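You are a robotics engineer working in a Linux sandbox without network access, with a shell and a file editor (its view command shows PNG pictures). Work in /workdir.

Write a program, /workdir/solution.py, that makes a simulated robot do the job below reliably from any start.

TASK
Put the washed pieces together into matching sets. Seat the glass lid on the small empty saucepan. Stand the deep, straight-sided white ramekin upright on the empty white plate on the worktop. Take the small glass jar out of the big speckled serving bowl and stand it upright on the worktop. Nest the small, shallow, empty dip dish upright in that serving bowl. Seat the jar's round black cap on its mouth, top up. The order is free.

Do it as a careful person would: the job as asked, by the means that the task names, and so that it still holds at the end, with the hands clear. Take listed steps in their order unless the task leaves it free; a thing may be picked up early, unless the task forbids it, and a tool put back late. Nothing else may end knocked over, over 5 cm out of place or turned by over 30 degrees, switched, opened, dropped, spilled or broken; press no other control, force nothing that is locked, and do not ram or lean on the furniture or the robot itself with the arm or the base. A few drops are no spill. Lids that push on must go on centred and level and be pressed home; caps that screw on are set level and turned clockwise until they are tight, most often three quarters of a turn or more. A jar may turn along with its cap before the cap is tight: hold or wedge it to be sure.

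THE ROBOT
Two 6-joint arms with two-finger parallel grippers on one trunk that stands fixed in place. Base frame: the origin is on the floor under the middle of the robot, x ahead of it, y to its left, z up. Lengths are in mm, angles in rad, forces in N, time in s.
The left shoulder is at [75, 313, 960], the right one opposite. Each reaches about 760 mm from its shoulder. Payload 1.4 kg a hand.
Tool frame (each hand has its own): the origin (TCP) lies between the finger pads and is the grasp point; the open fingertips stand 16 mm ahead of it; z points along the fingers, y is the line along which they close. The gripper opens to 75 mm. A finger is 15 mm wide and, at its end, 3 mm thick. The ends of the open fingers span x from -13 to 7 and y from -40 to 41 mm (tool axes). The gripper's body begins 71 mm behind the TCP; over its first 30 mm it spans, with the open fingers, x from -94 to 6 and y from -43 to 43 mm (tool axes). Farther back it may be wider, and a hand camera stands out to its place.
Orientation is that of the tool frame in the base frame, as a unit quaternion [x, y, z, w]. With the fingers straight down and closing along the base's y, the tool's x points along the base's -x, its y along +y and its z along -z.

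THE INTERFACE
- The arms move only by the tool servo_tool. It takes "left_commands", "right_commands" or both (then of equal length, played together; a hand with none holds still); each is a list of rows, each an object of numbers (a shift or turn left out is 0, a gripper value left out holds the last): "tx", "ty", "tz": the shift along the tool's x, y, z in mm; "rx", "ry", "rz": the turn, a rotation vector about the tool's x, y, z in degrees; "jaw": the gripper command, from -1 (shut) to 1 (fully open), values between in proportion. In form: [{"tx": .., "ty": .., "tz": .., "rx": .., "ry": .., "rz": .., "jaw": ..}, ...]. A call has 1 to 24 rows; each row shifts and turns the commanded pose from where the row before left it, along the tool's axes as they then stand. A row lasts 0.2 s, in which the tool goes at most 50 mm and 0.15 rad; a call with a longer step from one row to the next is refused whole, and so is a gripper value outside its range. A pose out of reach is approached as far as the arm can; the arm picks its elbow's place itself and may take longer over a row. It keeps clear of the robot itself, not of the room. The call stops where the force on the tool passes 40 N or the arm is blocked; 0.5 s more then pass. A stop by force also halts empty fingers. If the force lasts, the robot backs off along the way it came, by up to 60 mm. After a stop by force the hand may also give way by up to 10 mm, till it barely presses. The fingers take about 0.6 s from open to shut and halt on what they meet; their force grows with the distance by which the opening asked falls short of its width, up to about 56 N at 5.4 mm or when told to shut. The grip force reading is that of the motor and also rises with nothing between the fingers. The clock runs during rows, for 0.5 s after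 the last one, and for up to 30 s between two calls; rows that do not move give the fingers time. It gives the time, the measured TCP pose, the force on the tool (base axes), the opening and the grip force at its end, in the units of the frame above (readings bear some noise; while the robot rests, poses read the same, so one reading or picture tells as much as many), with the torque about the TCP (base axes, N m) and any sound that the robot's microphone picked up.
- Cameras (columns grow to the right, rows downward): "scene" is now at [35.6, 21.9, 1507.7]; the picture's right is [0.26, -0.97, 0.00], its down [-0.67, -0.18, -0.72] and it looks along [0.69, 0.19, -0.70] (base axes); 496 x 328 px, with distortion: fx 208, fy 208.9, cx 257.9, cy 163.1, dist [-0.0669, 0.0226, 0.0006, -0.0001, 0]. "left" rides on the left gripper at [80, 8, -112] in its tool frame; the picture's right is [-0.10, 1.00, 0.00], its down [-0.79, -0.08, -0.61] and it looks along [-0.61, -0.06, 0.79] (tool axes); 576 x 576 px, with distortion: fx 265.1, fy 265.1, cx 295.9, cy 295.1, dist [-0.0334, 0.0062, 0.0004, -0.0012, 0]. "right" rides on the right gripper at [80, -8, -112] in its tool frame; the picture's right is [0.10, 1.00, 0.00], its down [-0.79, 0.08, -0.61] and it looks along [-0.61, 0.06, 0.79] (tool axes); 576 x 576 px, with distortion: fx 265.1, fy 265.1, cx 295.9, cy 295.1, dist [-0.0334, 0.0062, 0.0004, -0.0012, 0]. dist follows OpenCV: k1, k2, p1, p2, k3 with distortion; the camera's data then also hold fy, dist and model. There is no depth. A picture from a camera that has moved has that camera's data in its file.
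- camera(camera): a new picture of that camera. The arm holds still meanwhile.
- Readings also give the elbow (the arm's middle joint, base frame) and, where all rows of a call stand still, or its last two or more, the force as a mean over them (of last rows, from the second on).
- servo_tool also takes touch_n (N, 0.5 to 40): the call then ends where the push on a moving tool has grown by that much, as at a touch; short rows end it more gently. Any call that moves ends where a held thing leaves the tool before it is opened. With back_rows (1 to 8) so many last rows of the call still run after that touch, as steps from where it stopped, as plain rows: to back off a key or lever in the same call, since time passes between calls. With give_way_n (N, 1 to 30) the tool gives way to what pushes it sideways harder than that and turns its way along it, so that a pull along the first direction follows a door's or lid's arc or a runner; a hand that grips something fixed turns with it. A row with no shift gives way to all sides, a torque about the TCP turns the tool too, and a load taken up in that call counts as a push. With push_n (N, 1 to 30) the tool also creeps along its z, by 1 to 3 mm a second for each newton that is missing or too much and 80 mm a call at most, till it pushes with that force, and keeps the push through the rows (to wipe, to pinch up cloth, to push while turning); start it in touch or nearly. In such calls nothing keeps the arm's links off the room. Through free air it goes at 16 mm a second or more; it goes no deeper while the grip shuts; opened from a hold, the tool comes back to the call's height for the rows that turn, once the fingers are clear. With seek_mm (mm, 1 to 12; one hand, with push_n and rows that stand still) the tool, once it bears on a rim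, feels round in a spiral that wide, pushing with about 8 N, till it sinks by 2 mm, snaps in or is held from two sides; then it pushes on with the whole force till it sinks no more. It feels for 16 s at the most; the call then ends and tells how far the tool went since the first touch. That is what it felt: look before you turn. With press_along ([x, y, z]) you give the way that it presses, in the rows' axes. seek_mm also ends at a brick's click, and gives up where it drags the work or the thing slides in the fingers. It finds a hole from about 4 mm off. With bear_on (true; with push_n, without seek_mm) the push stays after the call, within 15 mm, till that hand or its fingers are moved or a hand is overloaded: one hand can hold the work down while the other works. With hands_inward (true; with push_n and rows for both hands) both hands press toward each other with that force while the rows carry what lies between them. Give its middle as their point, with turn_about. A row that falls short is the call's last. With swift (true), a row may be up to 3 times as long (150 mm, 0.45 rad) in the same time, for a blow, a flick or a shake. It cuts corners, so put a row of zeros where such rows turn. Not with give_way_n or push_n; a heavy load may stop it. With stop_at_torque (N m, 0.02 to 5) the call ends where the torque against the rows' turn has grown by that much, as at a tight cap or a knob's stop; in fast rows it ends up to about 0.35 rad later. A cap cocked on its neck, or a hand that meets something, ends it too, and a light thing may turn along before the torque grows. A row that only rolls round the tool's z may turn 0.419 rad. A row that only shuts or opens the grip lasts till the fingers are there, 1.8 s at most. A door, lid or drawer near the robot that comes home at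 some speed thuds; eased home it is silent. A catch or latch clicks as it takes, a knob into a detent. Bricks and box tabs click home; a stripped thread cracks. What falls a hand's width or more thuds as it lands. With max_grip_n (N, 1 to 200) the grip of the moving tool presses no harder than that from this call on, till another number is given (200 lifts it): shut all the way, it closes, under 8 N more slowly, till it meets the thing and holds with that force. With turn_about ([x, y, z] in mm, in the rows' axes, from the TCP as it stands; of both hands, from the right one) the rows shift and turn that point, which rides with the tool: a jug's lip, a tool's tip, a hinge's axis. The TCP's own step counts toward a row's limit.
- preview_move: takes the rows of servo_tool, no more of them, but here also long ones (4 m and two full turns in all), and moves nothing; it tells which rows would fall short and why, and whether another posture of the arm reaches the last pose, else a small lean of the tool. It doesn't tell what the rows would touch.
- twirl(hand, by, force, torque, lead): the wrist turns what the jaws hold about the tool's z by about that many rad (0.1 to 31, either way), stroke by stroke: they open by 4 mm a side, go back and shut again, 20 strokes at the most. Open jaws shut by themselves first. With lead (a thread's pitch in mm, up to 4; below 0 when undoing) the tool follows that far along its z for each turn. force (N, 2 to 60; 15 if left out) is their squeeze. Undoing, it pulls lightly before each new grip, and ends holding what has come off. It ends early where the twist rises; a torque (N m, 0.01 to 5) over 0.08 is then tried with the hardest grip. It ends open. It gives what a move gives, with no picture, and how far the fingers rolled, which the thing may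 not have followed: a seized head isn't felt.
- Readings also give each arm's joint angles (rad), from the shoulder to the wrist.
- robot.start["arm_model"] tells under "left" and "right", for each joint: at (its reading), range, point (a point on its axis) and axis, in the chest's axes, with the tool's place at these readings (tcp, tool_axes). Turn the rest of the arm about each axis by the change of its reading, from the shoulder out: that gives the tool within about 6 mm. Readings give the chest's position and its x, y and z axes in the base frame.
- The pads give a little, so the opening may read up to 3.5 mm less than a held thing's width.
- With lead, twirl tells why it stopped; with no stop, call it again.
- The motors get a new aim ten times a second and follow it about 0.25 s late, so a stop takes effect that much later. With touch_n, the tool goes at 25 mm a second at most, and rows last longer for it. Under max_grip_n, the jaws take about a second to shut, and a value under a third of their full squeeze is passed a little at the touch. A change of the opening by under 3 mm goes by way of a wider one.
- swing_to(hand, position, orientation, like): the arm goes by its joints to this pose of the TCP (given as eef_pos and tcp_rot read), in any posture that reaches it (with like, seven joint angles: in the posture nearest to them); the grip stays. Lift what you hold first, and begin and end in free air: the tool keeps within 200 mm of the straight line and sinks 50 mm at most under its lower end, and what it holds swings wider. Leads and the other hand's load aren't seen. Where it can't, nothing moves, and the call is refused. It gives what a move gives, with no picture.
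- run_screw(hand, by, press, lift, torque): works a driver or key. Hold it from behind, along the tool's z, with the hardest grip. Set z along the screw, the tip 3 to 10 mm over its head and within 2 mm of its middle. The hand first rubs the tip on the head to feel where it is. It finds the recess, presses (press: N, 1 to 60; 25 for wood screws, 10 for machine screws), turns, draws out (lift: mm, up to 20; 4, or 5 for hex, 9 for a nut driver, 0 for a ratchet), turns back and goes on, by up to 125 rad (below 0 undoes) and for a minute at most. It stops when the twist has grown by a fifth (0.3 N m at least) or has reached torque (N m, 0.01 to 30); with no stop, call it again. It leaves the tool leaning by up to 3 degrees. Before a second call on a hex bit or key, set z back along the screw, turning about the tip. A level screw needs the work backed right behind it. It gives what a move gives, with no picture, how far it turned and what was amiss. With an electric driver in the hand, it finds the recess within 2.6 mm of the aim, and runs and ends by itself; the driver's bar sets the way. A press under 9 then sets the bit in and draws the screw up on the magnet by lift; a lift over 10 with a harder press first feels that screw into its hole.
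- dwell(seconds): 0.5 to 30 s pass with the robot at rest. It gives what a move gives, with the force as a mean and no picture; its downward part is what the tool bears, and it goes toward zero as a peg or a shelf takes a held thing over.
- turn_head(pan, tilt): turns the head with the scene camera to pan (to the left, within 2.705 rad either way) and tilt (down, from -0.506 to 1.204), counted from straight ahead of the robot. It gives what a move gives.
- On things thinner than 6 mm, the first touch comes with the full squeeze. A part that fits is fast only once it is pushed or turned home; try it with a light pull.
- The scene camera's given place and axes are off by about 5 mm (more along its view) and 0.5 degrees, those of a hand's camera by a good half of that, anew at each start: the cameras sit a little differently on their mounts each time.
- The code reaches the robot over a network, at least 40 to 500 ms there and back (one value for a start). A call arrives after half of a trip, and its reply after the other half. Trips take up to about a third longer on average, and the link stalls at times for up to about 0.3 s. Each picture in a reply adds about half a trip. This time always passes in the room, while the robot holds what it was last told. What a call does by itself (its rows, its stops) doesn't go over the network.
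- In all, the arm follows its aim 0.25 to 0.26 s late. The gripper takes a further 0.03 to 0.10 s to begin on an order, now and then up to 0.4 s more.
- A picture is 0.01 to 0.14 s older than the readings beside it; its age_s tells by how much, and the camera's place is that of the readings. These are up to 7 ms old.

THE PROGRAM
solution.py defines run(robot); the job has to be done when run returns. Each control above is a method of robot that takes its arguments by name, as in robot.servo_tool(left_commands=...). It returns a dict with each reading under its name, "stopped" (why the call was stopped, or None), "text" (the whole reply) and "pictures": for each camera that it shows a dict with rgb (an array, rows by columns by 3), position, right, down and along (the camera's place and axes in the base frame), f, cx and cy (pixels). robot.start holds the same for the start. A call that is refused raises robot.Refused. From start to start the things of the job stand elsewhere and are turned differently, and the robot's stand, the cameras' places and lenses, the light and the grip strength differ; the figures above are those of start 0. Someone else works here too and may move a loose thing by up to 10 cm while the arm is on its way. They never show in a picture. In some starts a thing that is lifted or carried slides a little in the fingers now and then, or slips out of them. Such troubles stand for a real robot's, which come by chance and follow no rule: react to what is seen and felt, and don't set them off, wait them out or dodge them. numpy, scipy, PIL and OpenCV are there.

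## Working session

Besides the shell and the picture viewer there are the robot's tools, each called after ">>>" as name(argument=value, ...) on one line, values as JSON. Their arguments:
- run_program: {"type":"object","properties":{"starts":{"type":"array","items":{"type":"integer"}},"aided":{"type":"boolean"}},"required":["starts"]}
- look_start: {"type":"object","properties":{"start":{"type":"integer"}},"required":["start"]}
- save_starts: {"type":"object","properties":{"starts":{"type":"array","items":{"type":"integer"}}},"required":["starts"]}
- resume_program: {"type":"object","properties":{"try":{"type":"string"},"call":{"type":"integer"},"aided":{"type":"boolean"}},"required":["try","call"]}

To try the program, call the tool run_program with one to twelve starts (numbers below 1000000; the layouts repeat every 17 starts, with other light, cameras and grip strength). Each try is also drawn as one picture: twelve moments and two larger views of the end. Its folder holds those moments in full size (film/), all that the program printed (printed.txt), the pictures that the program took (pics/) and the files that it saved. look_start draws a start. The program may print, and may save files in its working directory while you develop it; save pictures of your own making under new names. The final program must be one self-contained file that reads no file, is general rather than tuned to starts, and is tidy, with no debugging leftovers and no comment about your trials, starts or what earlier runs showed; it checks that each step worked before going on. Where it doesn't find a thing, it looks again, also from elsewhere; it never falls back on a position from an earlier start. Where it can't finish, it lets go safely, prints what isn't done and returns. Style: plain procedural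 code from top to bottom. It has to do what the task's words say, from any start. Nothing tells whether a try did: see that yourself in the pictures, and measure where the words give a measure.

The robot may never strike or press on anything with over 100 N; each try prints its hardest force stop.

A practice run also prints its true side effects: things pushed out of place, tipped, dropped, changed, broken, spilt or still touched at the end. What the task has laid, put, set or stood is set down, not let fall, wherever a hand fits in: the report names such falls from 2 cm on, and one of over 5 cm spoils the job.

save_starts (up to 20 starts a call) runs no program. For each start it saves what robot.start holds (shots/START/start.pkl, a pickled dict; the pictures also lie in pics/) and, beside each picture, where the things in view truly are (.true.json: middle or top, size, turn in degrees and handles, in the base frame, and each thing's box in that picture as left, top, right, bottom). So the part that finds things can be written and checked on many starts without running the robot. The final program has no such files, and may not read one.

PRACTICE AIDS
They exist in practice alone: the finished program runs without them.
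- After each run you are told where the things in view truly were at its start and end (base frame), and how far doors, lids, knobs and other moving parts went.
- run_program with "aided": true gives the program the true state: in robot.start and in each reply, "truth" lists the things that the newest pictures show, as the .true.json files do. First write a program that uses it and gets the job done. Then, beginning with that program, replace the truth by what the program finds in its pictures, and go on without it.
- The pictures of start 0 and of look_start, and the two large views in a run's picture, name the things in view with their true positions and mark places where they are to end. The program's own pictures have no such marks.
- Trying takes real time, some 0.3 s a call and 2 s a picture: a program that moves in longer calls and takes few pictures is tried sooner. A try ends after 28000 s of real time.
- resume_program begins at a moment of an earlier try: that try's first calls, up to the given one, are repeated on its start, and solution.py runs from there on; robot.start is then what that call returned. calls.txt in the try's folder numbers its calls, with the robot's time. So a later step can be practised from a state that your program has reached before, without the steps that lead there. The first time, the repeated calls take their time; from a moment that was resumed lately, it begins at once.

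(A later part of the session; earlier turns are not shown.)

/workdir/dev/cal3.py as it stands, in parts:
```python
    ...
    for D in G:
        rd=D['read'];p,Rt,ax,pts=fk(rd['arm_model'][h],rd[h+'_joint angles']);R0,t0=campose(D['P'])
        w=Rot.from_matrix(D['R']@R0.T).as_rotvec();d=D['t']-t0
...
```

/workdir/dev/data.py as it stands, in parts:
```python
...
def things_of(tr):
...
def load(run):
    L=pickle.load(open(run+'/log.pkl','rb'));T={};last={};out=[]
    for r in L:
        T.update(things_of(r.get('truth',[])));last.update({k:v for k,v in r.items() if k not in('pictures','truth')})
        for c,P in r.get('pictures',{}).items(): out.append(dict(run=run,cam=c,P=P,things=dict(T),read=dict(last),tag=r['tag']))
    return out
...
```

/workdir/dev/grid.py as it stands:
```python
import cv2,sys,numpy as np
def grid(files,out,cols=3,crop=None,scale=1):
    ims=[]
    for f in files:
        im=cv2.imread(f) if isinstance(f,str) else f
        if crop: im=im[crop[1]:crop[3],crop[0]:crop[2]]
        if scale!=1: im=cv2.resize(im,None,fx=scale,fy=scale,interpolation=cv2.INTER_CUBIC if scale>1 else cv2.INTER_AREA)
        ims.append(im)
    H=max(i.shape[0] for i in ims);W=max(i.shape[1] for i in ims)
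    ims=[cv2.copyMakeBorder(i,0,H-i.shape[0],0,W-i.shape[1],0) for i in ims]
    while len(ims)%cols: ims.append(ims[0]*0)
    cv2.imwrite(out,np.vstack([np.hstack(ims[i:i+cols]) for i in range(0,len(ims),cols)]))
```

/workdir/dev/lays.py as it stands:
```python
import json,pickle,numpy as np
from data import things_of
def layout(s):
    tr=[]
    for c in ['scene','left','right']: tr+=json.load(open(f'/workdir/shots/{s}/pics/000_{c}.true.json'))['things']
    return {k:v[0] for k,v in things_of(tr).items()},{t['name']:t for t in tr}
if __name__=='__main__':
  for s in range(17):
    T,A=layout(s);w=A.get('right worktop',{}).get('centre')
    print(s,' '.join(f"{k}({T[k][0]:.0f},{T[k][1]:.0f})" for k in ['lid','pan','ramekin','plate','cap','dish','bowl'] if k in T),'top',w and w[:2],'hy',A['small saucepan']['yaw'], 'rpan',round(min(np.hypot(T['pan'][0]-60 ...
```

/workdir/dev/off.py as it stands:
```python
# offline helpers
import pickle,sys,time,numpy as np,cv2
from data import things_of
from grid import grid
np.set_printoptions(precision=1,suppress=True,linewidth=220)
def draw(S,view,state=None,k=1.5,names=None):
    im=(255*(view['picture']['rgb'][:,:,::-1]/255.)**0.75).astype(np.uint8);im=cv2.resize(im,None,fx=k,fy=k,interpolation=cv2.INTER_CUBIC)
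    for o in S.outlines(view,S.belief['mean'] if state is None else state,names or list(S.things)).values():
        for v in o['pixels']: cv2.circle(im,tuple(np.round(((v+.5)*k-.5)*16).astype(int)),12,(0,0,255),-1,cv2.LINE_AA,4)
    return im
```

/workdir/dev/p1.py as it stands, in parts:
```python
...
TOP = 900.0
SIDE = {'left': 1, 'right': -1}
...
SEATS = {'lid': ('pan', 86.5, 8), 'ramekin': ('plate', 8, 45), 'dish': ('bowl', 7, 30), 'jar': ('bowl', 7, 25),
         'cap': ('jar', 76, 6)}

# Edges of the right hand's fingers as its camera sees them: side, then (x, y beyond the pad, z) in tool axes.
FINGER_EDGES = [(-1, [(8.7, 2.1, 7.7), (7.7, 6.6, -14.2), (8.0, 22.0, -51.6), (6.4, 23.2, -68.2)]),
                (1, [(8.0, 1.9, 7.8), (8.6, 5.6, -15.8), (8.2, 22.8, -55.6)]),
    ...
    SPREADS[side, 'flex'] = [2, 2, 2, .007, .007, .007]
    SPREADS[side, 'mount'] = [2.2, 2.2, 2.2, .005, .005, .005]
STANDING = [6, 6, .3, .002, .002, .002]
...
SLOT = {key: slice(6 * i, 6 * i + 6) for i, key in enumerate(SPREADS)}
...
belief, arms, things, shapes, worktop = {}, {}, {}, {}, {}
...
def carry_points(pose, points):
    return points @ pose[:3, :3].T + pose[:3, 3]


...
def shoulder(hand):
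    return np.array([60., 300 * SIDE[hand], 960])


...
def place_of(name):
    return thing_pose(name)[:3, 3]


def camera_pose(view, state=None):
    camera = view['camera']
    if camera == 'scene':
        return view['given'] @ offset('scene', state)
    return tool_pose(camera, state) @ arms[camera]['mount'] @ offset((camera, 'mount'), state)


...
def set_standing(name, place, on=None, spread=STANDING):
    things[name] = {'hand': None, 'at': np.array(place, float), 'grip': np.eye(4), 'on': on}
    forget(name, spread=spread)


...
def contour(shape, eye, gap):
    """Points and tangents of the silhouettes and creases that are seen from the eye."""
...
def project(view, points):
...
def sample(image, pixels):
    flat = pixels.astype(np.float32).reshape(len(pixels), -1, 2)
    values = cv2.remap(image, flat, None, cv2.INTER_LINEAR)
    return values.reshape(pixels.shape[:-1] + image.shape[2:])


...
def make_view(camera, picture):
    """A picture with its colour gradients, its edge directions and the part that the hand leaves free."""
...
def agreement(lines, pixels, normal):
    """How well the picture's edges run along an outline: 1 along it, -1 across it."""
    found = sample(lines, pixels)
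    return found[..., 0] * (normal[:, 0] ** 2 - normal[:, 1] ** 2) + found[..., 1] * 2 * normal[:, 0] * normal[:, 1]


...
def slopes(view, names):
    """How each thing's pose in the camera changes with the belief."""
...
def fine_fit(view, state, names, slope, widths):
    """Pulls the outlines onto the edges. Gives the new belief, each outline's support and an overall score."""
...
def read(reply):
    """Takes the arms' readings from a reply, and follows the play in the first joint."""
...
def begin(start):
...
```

View /tmp/a.png

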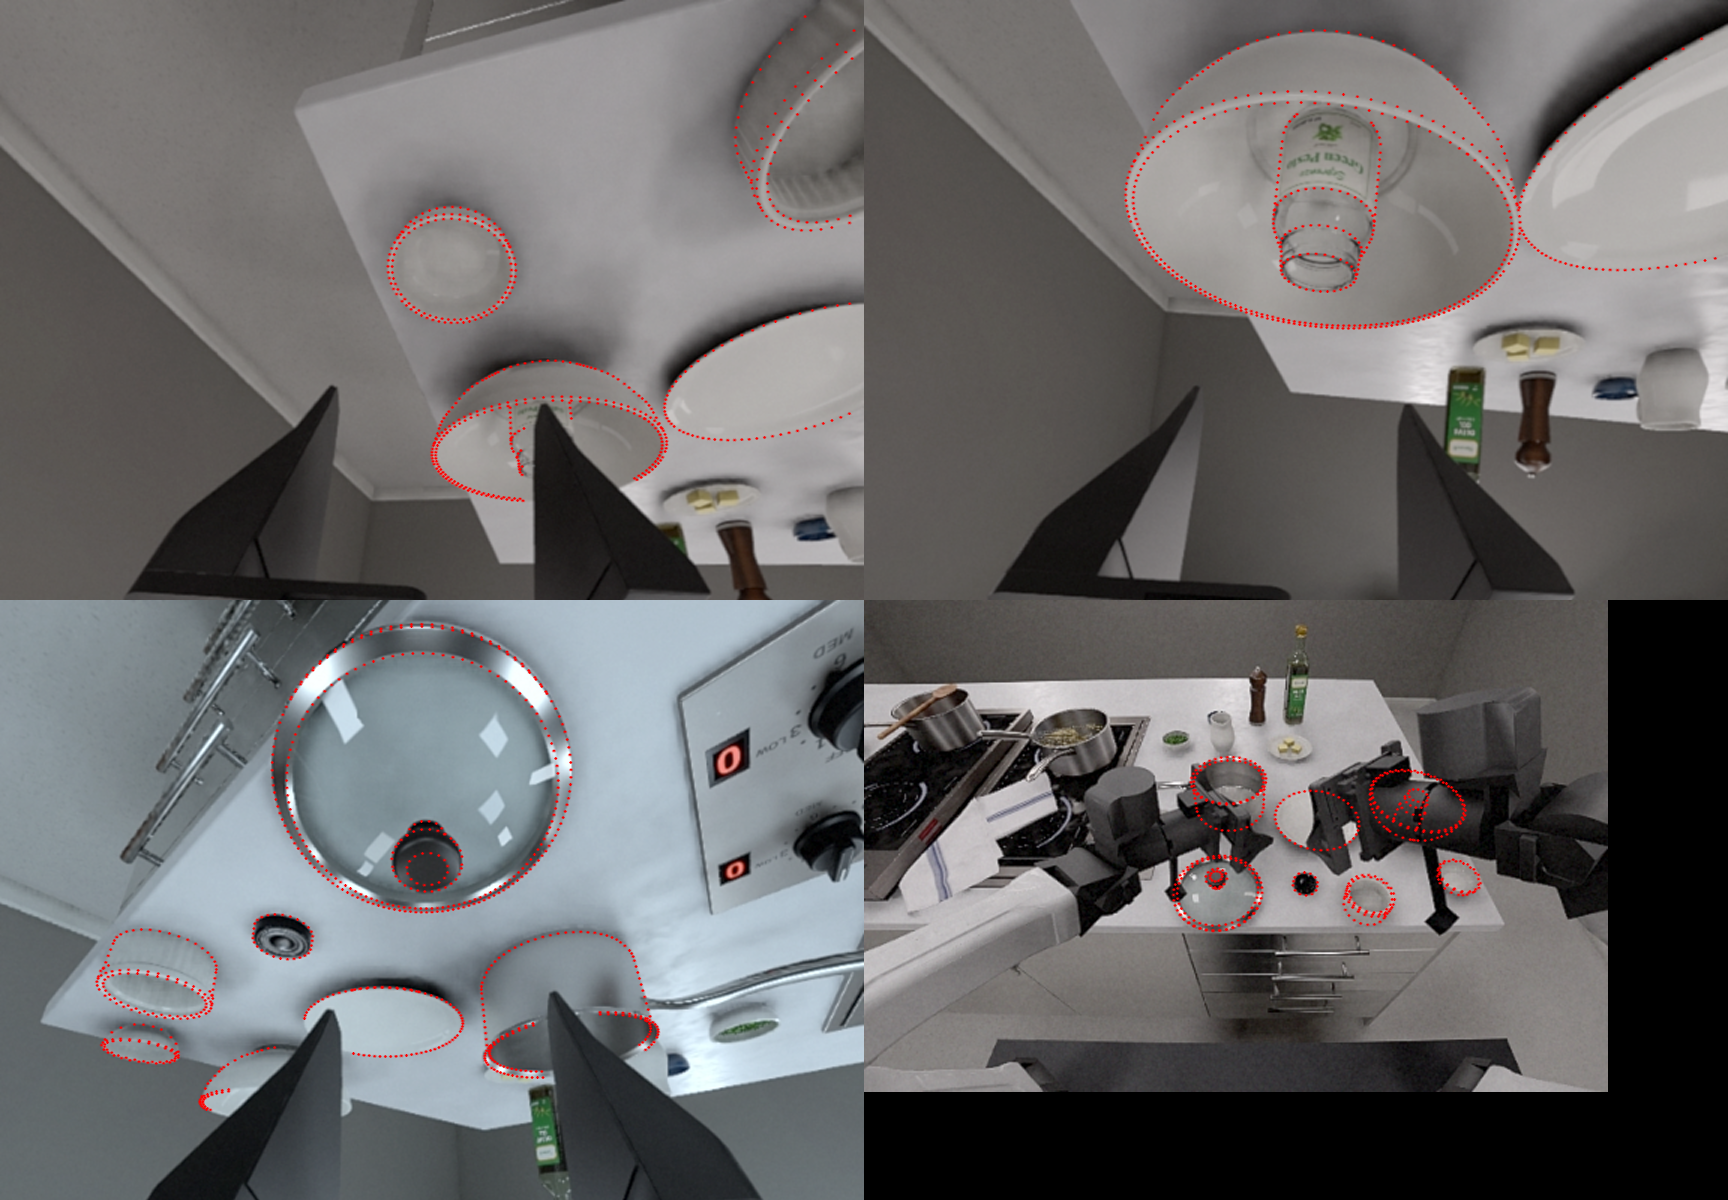

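```bash
cd /workdir/dev; cat > t2.py <<'E'
from off import *
import p1 as S
ims=[]
for s in range(17):
    d=pickle.load(open(f'../shots/{s}/start.pkl','rb'));S.begin(d);line=f'{s} '
    for h in S.SIDE:
        v=S.make_view(h,d['pictures'][h]);sl=S.slopes(v,['fingers']);r=S.fine_fit(v,S.belief['mean'],['fingers'],sl,(1,))
        line+=f"{S.belief['mean'][S.SLOT[h,'mount']][:3]} {r['support']['fingers'][0]:.2f} | "
        if s in(3,5,9):ims.append(draw(S,v,names=['fingers'])[330:640,100:780])
    print(line)
grid(ims,'/tmp/b.png',2)
E
python t2.py
```

```text
0 [-0.2  0.7  1.8] 0.83 | [1.5 1.2 3. ] 0.83 | 
1 [-0.6  0.7  2.3] 0.81 | [-0.3 -0.2  0.9] 0.83 | 
2 [ 1.2  1.3 -2.2] 0.82 | [ 0.5  0.4 -1.5] 0.79 | 
3 [ 1.1 -2.3  7.9] 0.83 | [ 2.5 -0.1 -0.3] 0.81 | 
4 [ 0.9 -0.6 -1.2] 0.81 | [-3.4  0.8  1. ] 0.83 | 
5 [-3.4 -2.9  5.1] 0.82 | [ 4.  -2.1 -1.9] 0.82 | 
6 [ 0.4  0.9 -1.9] 0.81 | [2.2 2.  1.7] 0.83 | 
7 [ 2.2 -0.9 -1.9] 0.80 | [0.5 1.9 2.4] 0.82 | 
8 [-1.9  2.5  1.7] 0.81 | [-1.   1.4 -1.8] 0.79 | 
9 [-1.6 -2.6  1.5] 0.76 | [-2.4  1.4 -6.6] 0.80 | 
10 [ 0.2 -1.1  2.8] 0.83 | [ 1.1  0.1 -2.8] 0.82 | 
11 [ 1.8 -1.2 -0. ] 0.81 | [ 0.3 -0.   0.1] 0.81 | 
12 [-0.2 -0.8 -4.9] 0.81 | [-0.6 -0.3  1.9] 0.82 | 
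13 [ 2.   2.4 -1.7] 0.80 | [ 1.3 -0.8 -4.6] 0.82 | 
14 [-2.1 -0.5 -3.8] 0.78 | [ 1.2 -0.3 -0.8] 0.81 | 
15 [-1.9  0.3  1.7] 0.77 | [0.1 0.3 2.1] 0.84 | 
16 [2.2 0.2 0.5] 0.82 | [-0.9 -0.8  2. ] 0.83 | 
```

```bash
cd /workdir/dev; sed -i "s/\[2.2, 2.2, 2.2, .005, .005, .005\]/[2, 2, 3.3, .005, .005, .005]/" p1.py; cat > p2.py <<'E'


# ---------------------------------------------------------------- finding things

def grey_at(view, points):
    """The picture's brightness at points of the room; not a number where it does not show them."""
    pixels = project(view, carry_points(inv(camera_pose(view)), points))
    return np.where(sample(view['free'], pixels) > .99, sample(view['grey'], pixels), np.nan)


def grid(xs, ys, height):
    return np.stack(np.meshgrid(xs, ys, [height], indexing='ij'), -1)[:, :, 0]


def find_worktop(view):
    """The front and right edges of the worktop, where its bright top begins."""
    def rise(across, profiles):
        level = np.log(np.nan_to_num(np.ma.median(np.ma.masked_invalid(profiles), axis=1).filled(np.nan), nan=255) + 5)
        step = np.minimum(level[8:-8], level[16:]) - np.maximum(level[2:-14], level[:-16])
        return across[5 + np.argmax(step + level[8:-8] - level[2:-14])]

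    xs, ys = np.arange(180, 640, 3.), np.arange(-760, 100, 3.)
    front = rise(xs, grey_at(view, grid(xs, np.arange(-150, 350, 5.), TOP)))
    right = rise(ys, grey_at(view, grid(np.arange(front + 20, front + 600, 5.), ys, TOP)).T)
    level = np.nanmedian(grey_at(view, grid(front + np.arange(20, 400, 8.), right + np.arange(20, 600, 8.), TOP)))
    worktop.update(front=front, right=right, level=level)


def outline_scores(view, name, xs, ys, height):
    """How well the thing's outline fits the picture at each place of a grid."""
    camera = camera_pose(view)
    back, shape = inv(camera), shapes[name]
    scores = np.zeros((len(xs), len(ys)))
    for i in range(0, len(xs), 24):
        for j in range(0, len(ys), 24):
            places = grid(xs[i:i + 24], ys[j:j + 24], height)
            middle = places.mean((0, 1))
            points, tangents = contour(shape, camera[:3, 3] - middle, max(shape['radius'] / 7, 4))
            run = (project(view, carry_points(back, middle + points + .1 * tangents))
                   - project(view, carry_points(back, middle + points)))
            length = norm(run, axis=1) + 1e-9
            pixels = project(view, carry_points(back, places.reshape(-1, 1, 3) + points))
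            along = agreement(view['lines'], pixels, run[:, ::-1] * (1, -1) / length[:, None])
            scores[i:i + 24, j:j + 24] = (along @ length / length.sum()).reshape(places.shape[:2])
    return scores


def ring(radius, height, count=16):
    angle = np.arange(count) * 2 * np.pi / count
    return np.c_[radius * np.cos(angle), radius * np.sin(angle), np.full(count, height)]


def tone_fits(view, name, place):
    """Whether the place is as dark or as light as the thing, with bare worktop round it."""
    shape = shapes[name]
    around = grey_at(view, place + ring(shape['radius'] + 25, 0))
    level = np.percentile(np.nan_to_num(around), 75)
    knob = np.median(np.nan_to_num(grey_at(view, place + ring(.2 * shape['radius'] + 3, shape['height'] - 4))))
    face = np.median(np.nan_to_num(grey_at(view, place + ring(.6 * shape['radius'], shape['height']))))
    if name in ('cap', 'lid'):
        return knob < .55 * level and (face < .55 * level) == (name == 'cap')
    return face > .45 * level and (view['camera'] != 'scene' or level > .6 * worktop['level'])


def candidates(view, name):
    """The best places for a thing, as (score, place, what it rests on): on the worktop or on its seat."""
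    step = 3.5 if view['camera'] == 'scene' else 2.5
    areas = [(worktop['front'] + np.arange(0, 480, step), worktop['right'] + np.arange(0, 820, step), TOP, None)]
    seat, height, room = SEATS.get(name, (None, 0, 0))
    if seat in things:
        x, y, z = place_of(seat)
        areas.append((x + np.arange(-room, room, 2.), y + np.arange(-room, room, 2.), z + height, seat))
    found = []
    for xs, ys, height, on in areas:
        scores = outline_scores(view, name, xs, ys, height)
        peaks = np.argwhere(scores == cv2.dilate(scores, np.ones((9, 9))))
        for i, j in sorted(peaks, key=lambda peak: -scores[tuple(peak)])[:12]:
            place = np.array([xs[i], ys[j], height])
            if min(norm((place - shoulder(hand))[:2]) for hand in SIDE) < 800 and tone_fits(view, name, place):
                found.append((scores[i, j], place, on))
    return sorted(found, key=lambda entry: -entry[0])
E
cat > t3.py <<'E'
from off import *
import json,glob,types
S=types.ModuleType('S');exec(open('p1.py').read()+open('p2.py').read(),S.__dict__)
cases=[]
for run in ['004_start0','005_start3','005_start8','005_start15','006_start14','006_start6']:
    L=pickle.load(open(f'../runs/{run}/log.pkl','rb'));r=[r for r in L if r['tag']=='scene'][0];cases.append((run[4:],L[0],r['pictures']['scene'],things_of(r['truth'])))
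from lays import layout
for s in range(17):
    d=pickle.load(open(f'../shots/{s}/start.pkl','rb'));cases.append((str(s),d,d['pictures']['scene'],{k:(v,0) for k,v in layout(s)[0].items()}))
for tag,st,P,T in cases:
    S.begin(st);v=S.make_view('scene',P);S.find_worktop(v);t0=time.time()
    line=f"{tag} {S.worktop['front']-T['bowl'][0][0]+630:.0f} {S.worktop['right']-T['bowl'][0][1]-125:.0f} {S.worktop['level']:.0f} "
    for k in S.PROFILES:
        if k=='jar':S.set_standing('bowl',T['bowl'][0])
        C=S.candidates(v,k);good=[c for c in C if np.linalg.norm(c[1]-T[k][0])<22];bad=[c for c in C if np.linalg.norm(c[1]-T[k][0])>=22]
        w=''
        if bad:
            o=min(T,key=lambda q:np.linalg.norm((T[q][0]-bad[0][1])[:2]));w=o[:2] if np.linalg.norm((T[o][0]-bad[0][1])[:2])<S.shapes[o]['radius']+S.shapes[k]['radius']-5 else '--'
        line+=f"{k[:3]} {100*good[0][0] if good else 0:.0f}/{100*bad[0][0] if bad else 0:.0f}{w} "
    print(line,f'{time.time()-t0:.1f}')
E
python t3.py
```

```text
start0 351 -595 113 bow 59/30pl pla 63/39pl pan 0/42pl lid 0/0 cap 78/0 ram 33/35di dis 54/49ra jar 30/32ca  1.6
start3 348 -456 121 bow 50/28pl pla 64/34ja pan 39/41pl lid 36/24pa cap 78/42li ram 37/35di dis 43/48ra jar 22/21di  1.6
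start8 351 -508 117 bow 57/27pl pla 54/32pl pan 0/34pl lid 0/0 cap 76/32-- ram 40/35di dis 40/54ra jar 30/19di  1.6
start15 348 -575 97 bow 58/28pl pla 62/38pl pan 0/37pl lid 0/0 cap 76/0 ram 41/35di dis 56/50ra jar 37/28ca  1.6
start14 342 -508 118 bow 52/27pl pla 46/32pl pan 0/36pl lid 0/20ca cap 75/32pa ram 37/30di dis 41/52ra jar 25/20li  1.6
start6 363 -572 107 bow 45/29pl pla 53/32ja pan 0/38pl lid 0/0 cap 78/0 ram 36/35di dis 53/50ra jar 29/28ja  1.7
0 351 -346 135 bow 60/30pl pla 61/41li pan 39/41pl lid 0/24pa cap 78/30-- ram 37/36di dis 56/52ra jar 30/29ca  1.6
1 348 -534 114 bow 53/29pl pla 57/33pl pan 19/40pl lid 0/0 cap 75/34pa ram 42/24-- dis 0/48ra jar 29/22ra  1.5
2 345 -376 140 bow 55/32ja pla 60/47pa pan 45/40pl lid 0/21pa cap 78/32li ram 39/37di dis 45/55ra jar 26/30--  1.5
3 195 -210 102 bow 50/28pl pla 64/31ja pan 22/41pl lid 36/20ca cap 77/40li ram 36/25-- dis 0/48ra jar 24/19ra  1.5
4 342 -558 131 bow 55/27pl pla 55/35pl pan 0/41pl lid 0/0 cap 76/33-- ram 40/25-- dis 31/50ra jar 27/31--  1.5
5 350 -537 107 bow 47/27pl pla 58/33ja pan 28/38pl lid 0/23ca cap 78/37-- ram 36/32di dis 40/46ra jar 32/21ra  1.5
6 363 -572 107 bow 44/30pl pla 53/32ja pan 0/37pl lid 0/0 cap 78/37-- ram 34/35di dis 51/49ra jar 29/28ja  1.5
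7 357 -537 118 bow 47/27pl pla 54/27ja pan 0/37pl lid 0/0 cap 76/32-- ram 37/21ja dis 0/45ra jar 26/26ca  1.6
8 351 -511 118 bow 56/25pl pla 52/31pl pan 0/32pl lid 0/17ca cap 77/32-- ram 41/23di dis 37/51ra jar 26/20ra  1.6
9 350 -534 93 bow 55/27pl pla 65/35ja pan 20/36pl lid 0/17ca cap 79/35-- ram 45/36di dis 49/48ra jar 29/26ra  1.6
10 172 -64 122 bow 0/29pl pla 66/29pa pan 0/38pl lid 41/17-- cap 80/42li ram 35/28-- dis 0/51ra jar 17/22ja  1.5
11 342 -502 118 bow 52/28pl pla 56/34ja pan 46/40pl lid 38/0 cap 75/34pa ram 42/32di dis 51/49ra jar 32/24ra  1.5
12 354 -508 126 bow 51/28pl pla 59/38pa pan 37/38pl lid 0/0 cap 76/31-- ram 36/32di dis 50/51ra jar 25/20ra  1.5
13 354 -549 129 bow 49/31pl pla 62/32ja pan 0/43pl lid 0/0 cap 79/33-- ram 39/25-- dis 0/53ra jar 29/28ja  1.6
14 339 -508 120 bow 50/26ja pla 44/29pl pan 0/35pl lid 0/20ca cap 76/34-- ram 36/22-- dis 28/50ra jar 24/20--  1.6
15 348 -572 99 bow 58/29pl pla 60/36pl pan 0/36pl lid 0/0 cap 75/29-- ram 43/34di dis 54/53ra jar 31/31ca  1.6
16 354 -554 115 bow 48/26pl pla 52/31ja pan 0/37pl lid 0/13-- cap 75/30-- ram 31/31di dis 41/45ra jar 26/26ca  1.7
```

```bash
cd /workdir/dev; cat > t4.py <<'E'
from off import *
import json,glob,types
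S=types.ModuleType('S');exec(open('p1.py').read()+open('p2.py').read(),S.__dict__)
ims=[]
for run in ['004_start0','005_start3','005_start8','005_start15','006_start14','006_start6']:
    L=pickle.load(open(f'../runs/{run}/log.pkl','rb'));r=[r for r in L if r['tag']=='scene'][0];T=things_of(r['truth'])
    S.begin(L[0]);v=S.make_view('scene',r['pictures']['scene']);b=T['bowl'][0]
    g=S.grey_at(v,S.grid(b[0]-630+np.arange(400,900,5.),b[1]+125+np.arange(-300,-200,5.),900));print(np.nanmedian(g,0).astype(int))
    g=S.grey_at(v,S.grid(b[0]-630+np.arange(300,400,5.),np.arange(-150,350,5.),900));print('   front',np.nanmedian(g,1).astype(int))
    lv=np.nanmedian(S.grey_at(v,S.grid(np.arange(400,800,8.),b[1]+np.arange(0,600,8.),900)))
    line='   '
    for k in S.PROFILES:
        sh=S.shapes[k];p=T[k][0]
        line+=k[:3]+' '+' '.join(f"{100*np.median(S.grey_at(v,p+S.ring(f*sh['radius'],sh['height']-1)))/lv:.0f}" for f in(.1,.6,.8))+f" [{100*np.percentile(S.grey_at(v,p+S.ring(sh['radius']+25,0)),75)/lv:.0f}] "
    print(line)
    if len(ims)<2:ims.append(cv2.resize(r['pictures']['scene']['rgb'][90:240,130:430,::-1],None,fx=4,fy=4,interpolation=cv2.INTER_CUBIC))
grid(ims,'/tmp/a.png',1)
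E
python t4.py
```

```text
[116 116 116 116 117 117 118 118 118 119 119 119 144 150 150 149 149 149 148 147]
   front [ 68  92  92  76  78  77  76  77  78  88  95 103 141 155 154 152 149 145 140 143]
   bow 94 105 103 [109] pla 131 130 127 [119] pan 54 51 43 [117] lid 45 81 79 [115] cap 10 32 35 [113] ram 71 71 89 [105] dis 108 103 99 [105] jar 90 103 100 [97] 
[105 104 104 104 104 105 105 104 104 105 119 147 152 152 151 150 149 140 148 140]
   front [ 95  96  87  90  88  89  89  83  89 112 112 130 157 156 156 157 156 156 155 153]
   bow 90 105 102 [106] pla 121 119 118 [108] pan 56 57 43 [97] lid 46 86 89 [111] cap 2 2 6 [113] ram 73 77 83 [103] dis 84 80 74 [93] jar 88 94 93 [91] 
[111 110 110 110 110 111 111 112 112 113 113 114 134 146 146 145 144 144 143 143]
   front [ 73  83  59  80  78  77  75  76  74  89  92 102 144 151 152 149 148 147 145 144]
   bow 90 106 100 [109] pla 128 129 125 [116] pan 50 49 45 [108] lid 43 85 85 [110] cap 3 17 21 [117] ram 77 79 93 [109] dis 101 98 96 [104] jar 87 103 108 [101] 
[ 93  93  93  94  94  94  95  95  95  95 108 136 135 136 136 135 135 135 135 135]
   front [ 82  81  80  76  77  77  76  74  77  98  97 105 133 133 132 129 124 127 122 118]
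   bow 95 107 104 [114] pla 131 129 126 [114] pan 60 54 45 [110] lid 41 84 88 [113] cap 27 47 24 [116] ram 80 77 88 [106] dis 109 106 99 [107] jar 92 97 94 [94] 
[109 109 109 109 110 110 109 110 110 111 110 116 140 150 152 150 149 151 152 151]
   front [ 93  91  91  91  90  89  90 100 105 114 143 147 149 148 142 148 142 136 130 131]
   bow 103 101 98 [105] pla 123 123 120 [114] pan 54 47 59 [112] lid 50 89 93 [111] cap 32 30 51 [115] ram 72 85 92 [107] dis 103 95 97 [98] jar 103 100 105 [99] 
[104 104 104 105 105 105 106 107 107 119 145 148 148 147 149 149 149 149 148 147]
   front [ 87  89  90  96  96  92  92  92  93  91  93  99 107 107 127 145 143 143 143 141]
   bow 101 107 106 [108] pla 121 120 117 [114] pan 58 61 57 [104] lid 34 79 82 [103] cap 51 32 61 [109] ram 91 79 87 [106] dis 112 102 96 [97] jar 102 92 97 [95] 
```

View /tmp/a.png

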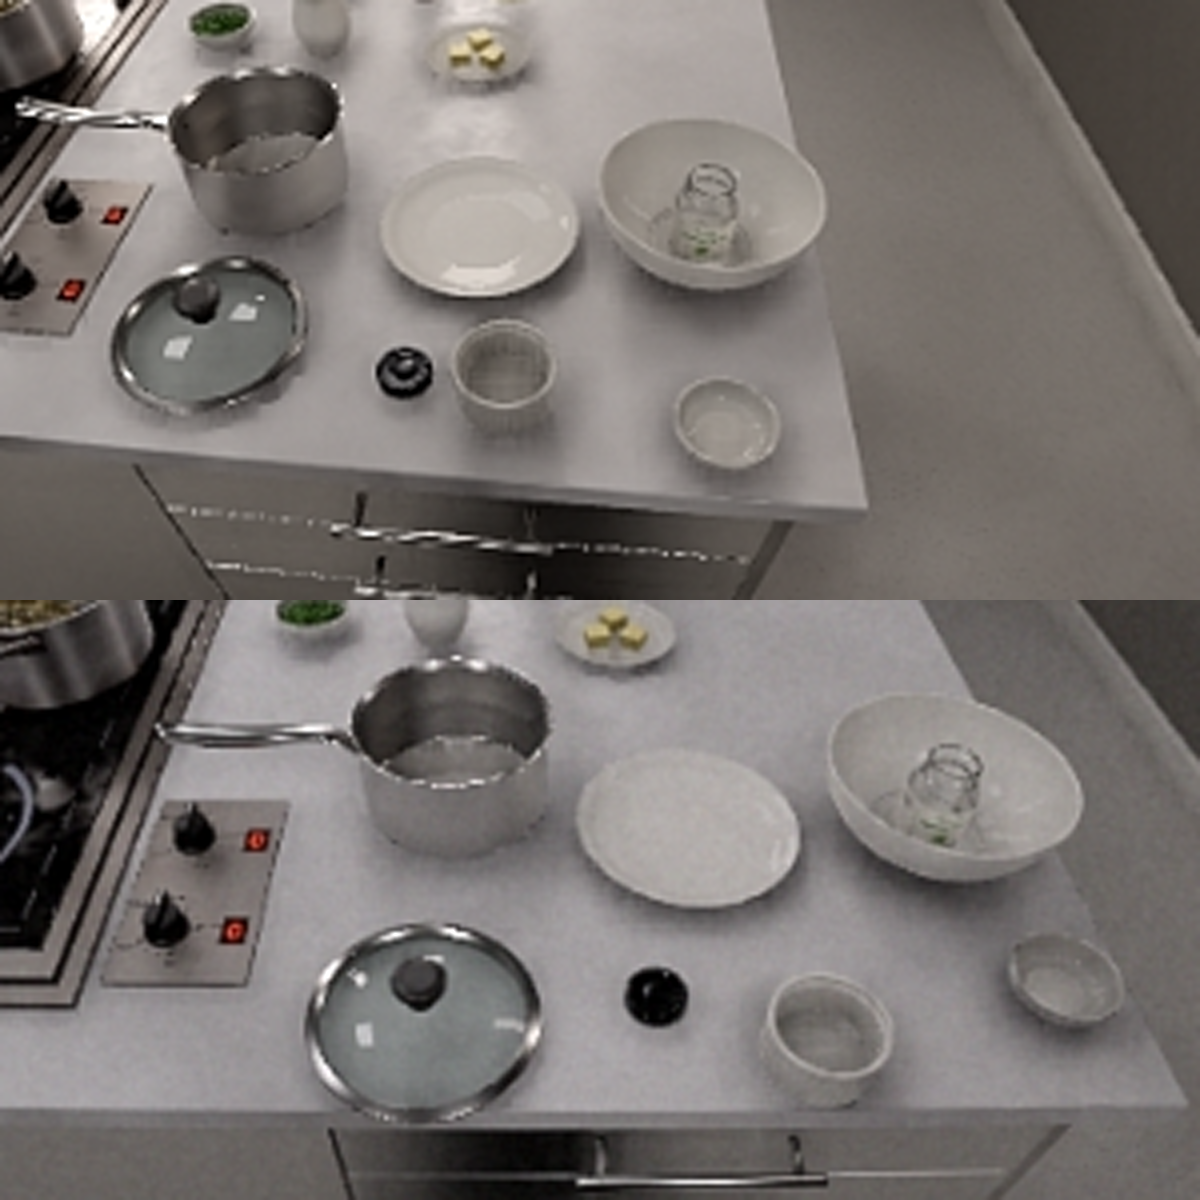

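```bash
cd /workdir/dev; python - <<'E'
s=open('p2.py').read()
a=s.index('def find_worktop');b=s.index('def outline_scores')
s=s[:a]+'''def innermost_rise(across, grey):
    """Where the brightness last steps up along a whole line."""
    step = np.median(np.nan_to_num(np.log((grey[6:] + 5) / (grey[:-6] + 5))), axis=1)
    if step.max() < .1:
        return None
    last = np.flatnonzero(step >= .1)[-1]
    return across[3 + max(range(max(last - 6, 0), last + 1), key=lambda i: step[i])]


def find_worktop(view):
    """Finds the front and right edges of the worktop. Tells whether both show."""
    xs, ys = np.arange(180, 600, 2.), np.arange(-760, -60, 2.)
    front = innermost_rise(xs, grey_at(view, grid(xs, np.arange(-240, 240, 4.), TOP)))
    right = front and innermost_rise(ys, grey_at(view, grid(front + np.arange(10, 700, 4.), ys, TOP)).T)
    if right:
        worktop.update(front=front, right=right)
    return bool(right)


'''+s[b:]
a=s.index('def tone_fits');b=s.index('def candidates')
s=s[:a]+'''def tone_misfit(view, name, place):
    """How much darker or lighter the place is than the thing would be, against what lies round it."""
    radius, height = shapes[name]['radius'], shapes[name]['height']
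    around, middle, face = (np.nan_to_num(grey_at(view, place + ring(*size)), nan=1)
                            for size in ((radius + 25, 0), (.1 * radius, height), (.6 * radius, height)))
    middle, face = np.median([middle, face], axis=1) / (np.percentile(around, 75) + 1)
    lightest_middle, darkest_face, lightest_face = TONES[name]
    return max(middle - lightest_middle, darkest_face - face, face - lightest_face, 0)


'''+s[b:]
s=s.replace('''            if min(norm((place - shoulder(hand))[:2]) for hand in SIDE) < 800 and tone_fits(view, name, place):
                found.append((scores[i, j], place, on))''','''            if min(norm((place - shoulder(hand))[:2]) for hand in SIDE) < 800:
                found.append((scores[i, j] - tone_misfit(view, name, place), place, on))''')
open('p2.py','w').write(s)
s=open('p1.py').read()
s=s.replace('''
# Edges of the right''','''# Brightness against the surroundings: of the middle at most, of the face at least and at most.
TONES = {'bowl': (1.3, .7, 1.3), 'plate': (1.5, .85, 1.5), 'pan': (.85, .2, .75), 'lid': (.6, .55, 1.05),
         'cap': (.9, 0, .5), 'ramekin': (.9, .45, .85), 'dish': (1.4, .8, 1.3), 'jar': (1.2, .6, 1.3)}

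# Edges of the right''')
open('p1.py','w').write(s)
s=open('t3.py').read()
s=s.replace("S.find_worktop(v);t0=time.time()","t0=time.time()\n    if not S.find_worktop(v):print(tag,'no top');continue").replace(" {S.worktop['level']:.0f} "," ")
s=s.replace("    print(line,","""    for k in('ramekin','dish'):
        eye=S.camera_pose(v)[:3,3];p=T[k][0]+[0,0,S.shapes[k]['height']];p=eye+(p-eye)*(eye[2]-930)/(eye[2]-p[2]);p[2]=900
        xs,ys=p[0]+np.arange(-16,16,1.),p[1]+np.arange(-16,16,1.);m=S.outline_scores(v,'dish',xs,ys,900);i,j=np.unravel_index(m.argmax(),m.shape);p=np.array([xs[i],ys[j],900])
        rim=np.median(S.grey_at(v,p+S.ring(41,30,32)));line+=f"| {m.max():.2f} {np.median(S.grey_at(v,p+S.ring(25,30)))/rim:.2f} {np.median(S.grey_at(v,p+S.ring(10,30)))/rim:.2f}"
    print(line,""")
open('t3.py','w').write(s)
E
python t3.py
```

```text
start0 360 -240 bow 58/31pl pla 63/38pl pan 38/34li lid 35/24ra cap 78/45-- ram 33/31ra dis 54/36ra jar 30/26di | 0.51 0.76 0.71| 0.55 1.01 1.06 1.5
start3 356 -252 bow 51/28pl pla 63/34ja pan 38/22pa lid 36/24pa cap 77/42li ram 37/35di dis 45/42ra jar 22/20di | 0.48 0.80 0.75| 0.44 1.00 1.05 1.6
start8 358 -240 bow 55/27pl pla 52/32pl pan 41/29li lid 37/18pa cap 75/33-- ram 41/35di dis 40/44ra jar 30/20di | 0.55 0.77 0.73| 0.40 0.98 1.01 1.6
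start15 356 -250 bow 58/28pl pla 61/38pl pan 42/23li lid 38/23ra cap 75/38-- ram 41/26ra dis 58/43ra jar 37/22ra | 0.51 0.76 0.82| 0.58 0.98 1.01 1.6
start14 348 -242 bow 52/28pl pla 47/32pl pan 40/18pa lid 33/19-- cap 74/38-- ram 36/24-- dis 41/43ra jar 25/20li | 0.53 0.76 0.75| 0.41 1.05 1.10 1.5
start6 368 -254 bow 46/29pl pla 53/33ja pan 34/22pa lid 35/22pa cap 78/46-- ram 37/27li dis 55/47ra jar 29/28ja | 0.51 0.82 0.87| 0.55 1.03 1.10 1.5
0 360 -240 bow 60/32pl pla 63/38pl pan 40/34li lid 36/26ra cap 76/48-- ram 37/33ra dis 54/40ra jar 30/25di | 0.53 0.73 0.78| 0.56 1.06 1.10 1.5
1 354 -246 bow 53/30pl pla 56/33pl pan 40/18li lid 32/21ca cap 75/35pa ram 41/21li dis 0/46ra jar 29/22ra | 0.49 0.80 0.77| 0.13 1.55 1.96 1.5
2 346 -254 bow 54/32pl pla 60/34ja pan 46/24pa lid 35/24pa cap 78/48-- ram 41/25-- dis 45/47ra jar 26/27di | 0.55 0.82 0.85| 0.45 1.07 1.11 1.5
3 356 -250 bow 50/28pl pla 63/31ja pan 37/20pa lid 35/22pa cap 77/42li ram 37/25-- dis 0/40ra jar 24/19li | 0.49 0.82 0.75| 0.10 1.48 1.58 1.5
4 350 -254 bow 56/27pl pla 55/36pl pan 46/21pa lid 30/17pa cap 77/37-- ram 40/24li dis 31/44ra jar 27/24ra | 0.51 0.81 0.79| 0.31 1.06 1.10 1.6
5 356 -538 bow 46/27pl pla 58/33ja pan 27/24pa lid 0/13ca cap 78/35-- ram 36/32di dis 38/46ra jar 32/21ra | 0.47 0.84 0.87| 0.40 1.00 1.03 1.5
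6 368 -254 bow 44/29pl pla 53/32ja pan 35/23pa lid 33/23pa cap 78/45-- ram 34/30di dis 53/45ra jar 29/28ja | 0.49 0.82 0.85| 0.53 1.03 1.10 1.5
7 364 -236 bow 48/28pl pla 54/26ja pan 40/17pa lid 28/18pa cap 76/35li ram 38/21li dis 0/37ra jar 26/24ja | 0.44 0.77 0.78| 0.20 1.31 1.65 1.5
8 358 -238 bow 56/25pl pla 50/31pl pan 41/16pa lid 32/18pa cap 77/32-- ram 42/23di dis 37/38ra jar 26/21ra | 0.53 0.81 0.77| 0.37 1.04 1.07 1.5
9 348 -248 bow 56/28ja pla 64/36ja pan 40/26li lid 37/20pa cap 80/39-- ram 47/32di dis 50/47ra jar 29/26ra | 0.48 0.87 0.83| 0.49 1.03 1.06 1.5
10 356 -454 bow 41/28pl pla 66/29ja pan 36/23pa lid 38/9-- cap 77/44li ram 36/24-- dis 0/39ra jar 17/22ja | 0.54 0.78 0.71| 0.18 1.00 1.04 1.5
11 350 -240 bow 53/30pl pla 57/34ja pan 46/16pa lid 38/20pa cap 76/35pa ram 41/26di dis 51/48ra jar 32/24ra | 0.51 0.81 0.81| 0.51 1.00 1.01 1.5
12 362 -246 bow 51/28pl pla 58/31ja pan 36/18pa lid 33/19pa cap 77/31-- ram 36/25di dis 49/46ra jar 25/20ra | 0.51 0.83 0.83| 0.50 1.04 1.05 1.5
13 362 -250 bow 50/32pl pla 63/32ja pan 40/17li lid 31/24pa cap 78/34-- ram 39/23li dis 0/53ra jar 29/28ja | 0.54 0.83 0.85| 0.14 1.29 1.66 1.5
14 350 -244 bow 51/25pl pla 45/30pl pan 40/7pl lid 33/17pa cap 76/34-- ram 36/22-- dis 29/41ra jar 25/20li | 0.51 0.75 0.79| 0.30 1.05 1.12 1.5
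15 356 -250 bow 58/29pl pla 61/36pl pan 44/19pa lid 23/20ra cap 76/38-- ram 44/23li dis 54/43ra jar 31/23di | 0.53 0.75 0.84| 0.55 1.02 1.08 1.6
16 360 -244 bow 48/26pl pla 52/30ja pan 44/26li lid 30/19-- cap 77/41-- ram 31/23li dis 41/33ra jar 26/18di | 0.46 0.77 0.80| 0.42 1.02 1.06 1.6
```

```bash
cd /workdir/dev; python - <<'E'
import pickle
d=pickle.load(open('../shots/0/start.pkl','rb'));print(d['arm_model']['right']['range'],d['arm_model']['left']['range']);print(list(d))
s=open('p1.py').read()
a=s.index('# Brightness against');b=s.index('# Edges of the right')
s=s[:a]+'''# What marks each thing: the least fit of its outline, the greatest brightness of its middle and the range of
# that of its face (both against the surroundings), and the range of its face against its rim.
LOOKS = {'bowl': (.34, 1.3, (.7, 1.3), (0, 9)), 'plate': (.36, 1.5, (.85, 1.5), (0, 9)),
         'pan': (.25, .85, (.2, .75), (0, 9)), 'lid': (.19, .6, (.55, 1.05), (0, 9)),
         'jar': (.14, 1.2, (.6, 1.3), (0, 9)), 'cap': (.5, .9, (0, .5), (0, 9)),
         'ramekin': (.22, 1.0, (.45, 1.0), (0, .84)), 'dish': (.24, 1.4, (.6, 1.3), (.9, 9))}

'''+s[b:]
open('p1.py','w').write(s)
s=open('p2.py').read()
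a=s.index('def tone_misfit');b=s.index('def candidates')
s=s[:a]+'''def tone_misfit(view, name, place):
    """How much darker or lighter the place is than the thing would be."""
    def tones(radius, height):
        return np.nan_to_num(grey_at(view, place + ring(radius, height))) + 1

    radius, height = shapes[name]['radius'], shapes[name]['height']
    around = np.percentile(tones(radius + 25, 0), 75)
    middle, face = np.median(tones(.1 * radius, height)), np.median(tones(.6 * radius, height))
    rim = np.median(np.max([tones(radius - inset, height) for inset in (1, 2.5, 4)], axis=0))
    _, lightest, on_worktop, on_rim = LOOKS[name]
    return max(0, middle / around - lightest, on_worktop[0] - face / around, face / around - on_worktop[1],
               2 * (on_rim[0] - face / rim), 2 * (face / rim - on_rim[1]))


'''+s[b:]
open('p2.py','w').write(s)
s=open('t3.py').read()
a=s.index("    for k in('ramekin','dish'):");b=s.index("    print(line,")
s=s[:a]+s[b:]
s=s.replace("for k in S.PROFILES:","for k in ['ramekin','dish']:")
open('t3.py','w').write(s)
E
python t3.py
```

```text
[[-2.58309, 3.01942], [-1.53589, 2.05949], [0.0, 0.0], [0.03491, 3.05433], [-1.53589, 1.53589], [0.03491, 3.10669], [-2.05949, 2.05949]] [[-2.58309, 3.01942], [-1.53589, 2.05949], [0.0, 0.0], [0.03491, 3.05433], [-1.53589, 1.53589], [0.03491, 3.10669], [-2.05949, 2.05949]]
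['stopped', 'text', 'time', 'left_eef_pos', 'left_tcp_rot', 'left_wrist_force', 'left_moment', 'left_opening', 'left_grip_force', 'left_joint angles', 'left_elbow', 'right_eef_pos', 'right_tcp_rot', 'right_wrist_force', 'right_moment', 'right_opening', 'right_grip_force', 'right_joint angles', 'right_elbow', 'chest position', 'chest axes', 'head pan, tilt', 'pictures', 'arm_model']
start0 360 -240 ram 33/17ra dis 54/31ra  0.4
start3 356 -252 ram 37/20-- dis 45/29--  0.4
start8 358 -240 ram 41/19-- dis 40/34ra  0.4
start15 356 -250 ram 41/10di dis 58/32ja  0.4
start14 348 -242 ram 36/24-- dis 41/30di  0.4
start6 368 -254 ram 37/27li dis 55/29li  0.4
0 360 -240 ram 37/19ra dis 54/34ra  0.4
1 354 -246 ram 41/20pa dis 0/32--  0.4
2 346 -254 ram 41/17pa dis 45/27--  0.4
3 356 -250 ram 37/16pa dis 0/28--  0.4
4 350 -254 ram 40/24li dis 31/28pa  0.4
5 356 -538 ram 36/24-- dis 38/26ra  0.4
6 368 -254 ram 34/26li dis 53/30li  0.4
7 364 -236 ram 38/23li dis 0/28--  0.4
8 358 -238 ram 42/8pa dis 37/31pa  0.4
9 348 -248 ram 47/23pa dis 50/31--  0.4
10 356 -454 ram 36/20li dis 0/26--  0.4
11 350 -240 ram 41/10pa dis 51/37ra  0.4
12 362 -246 ram 36/21pa dis 49/31ra  0.4
13 362 -250 ram 39/23li dis 0/39ra  0.4
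14 350 -244 ram 36/22-- dis 29/33--  0.4
15 356 -250 ram 44/21-- dis 54/30--  0.4
16 360 -244 ram 31/19li dis 41/27--  0.4
```

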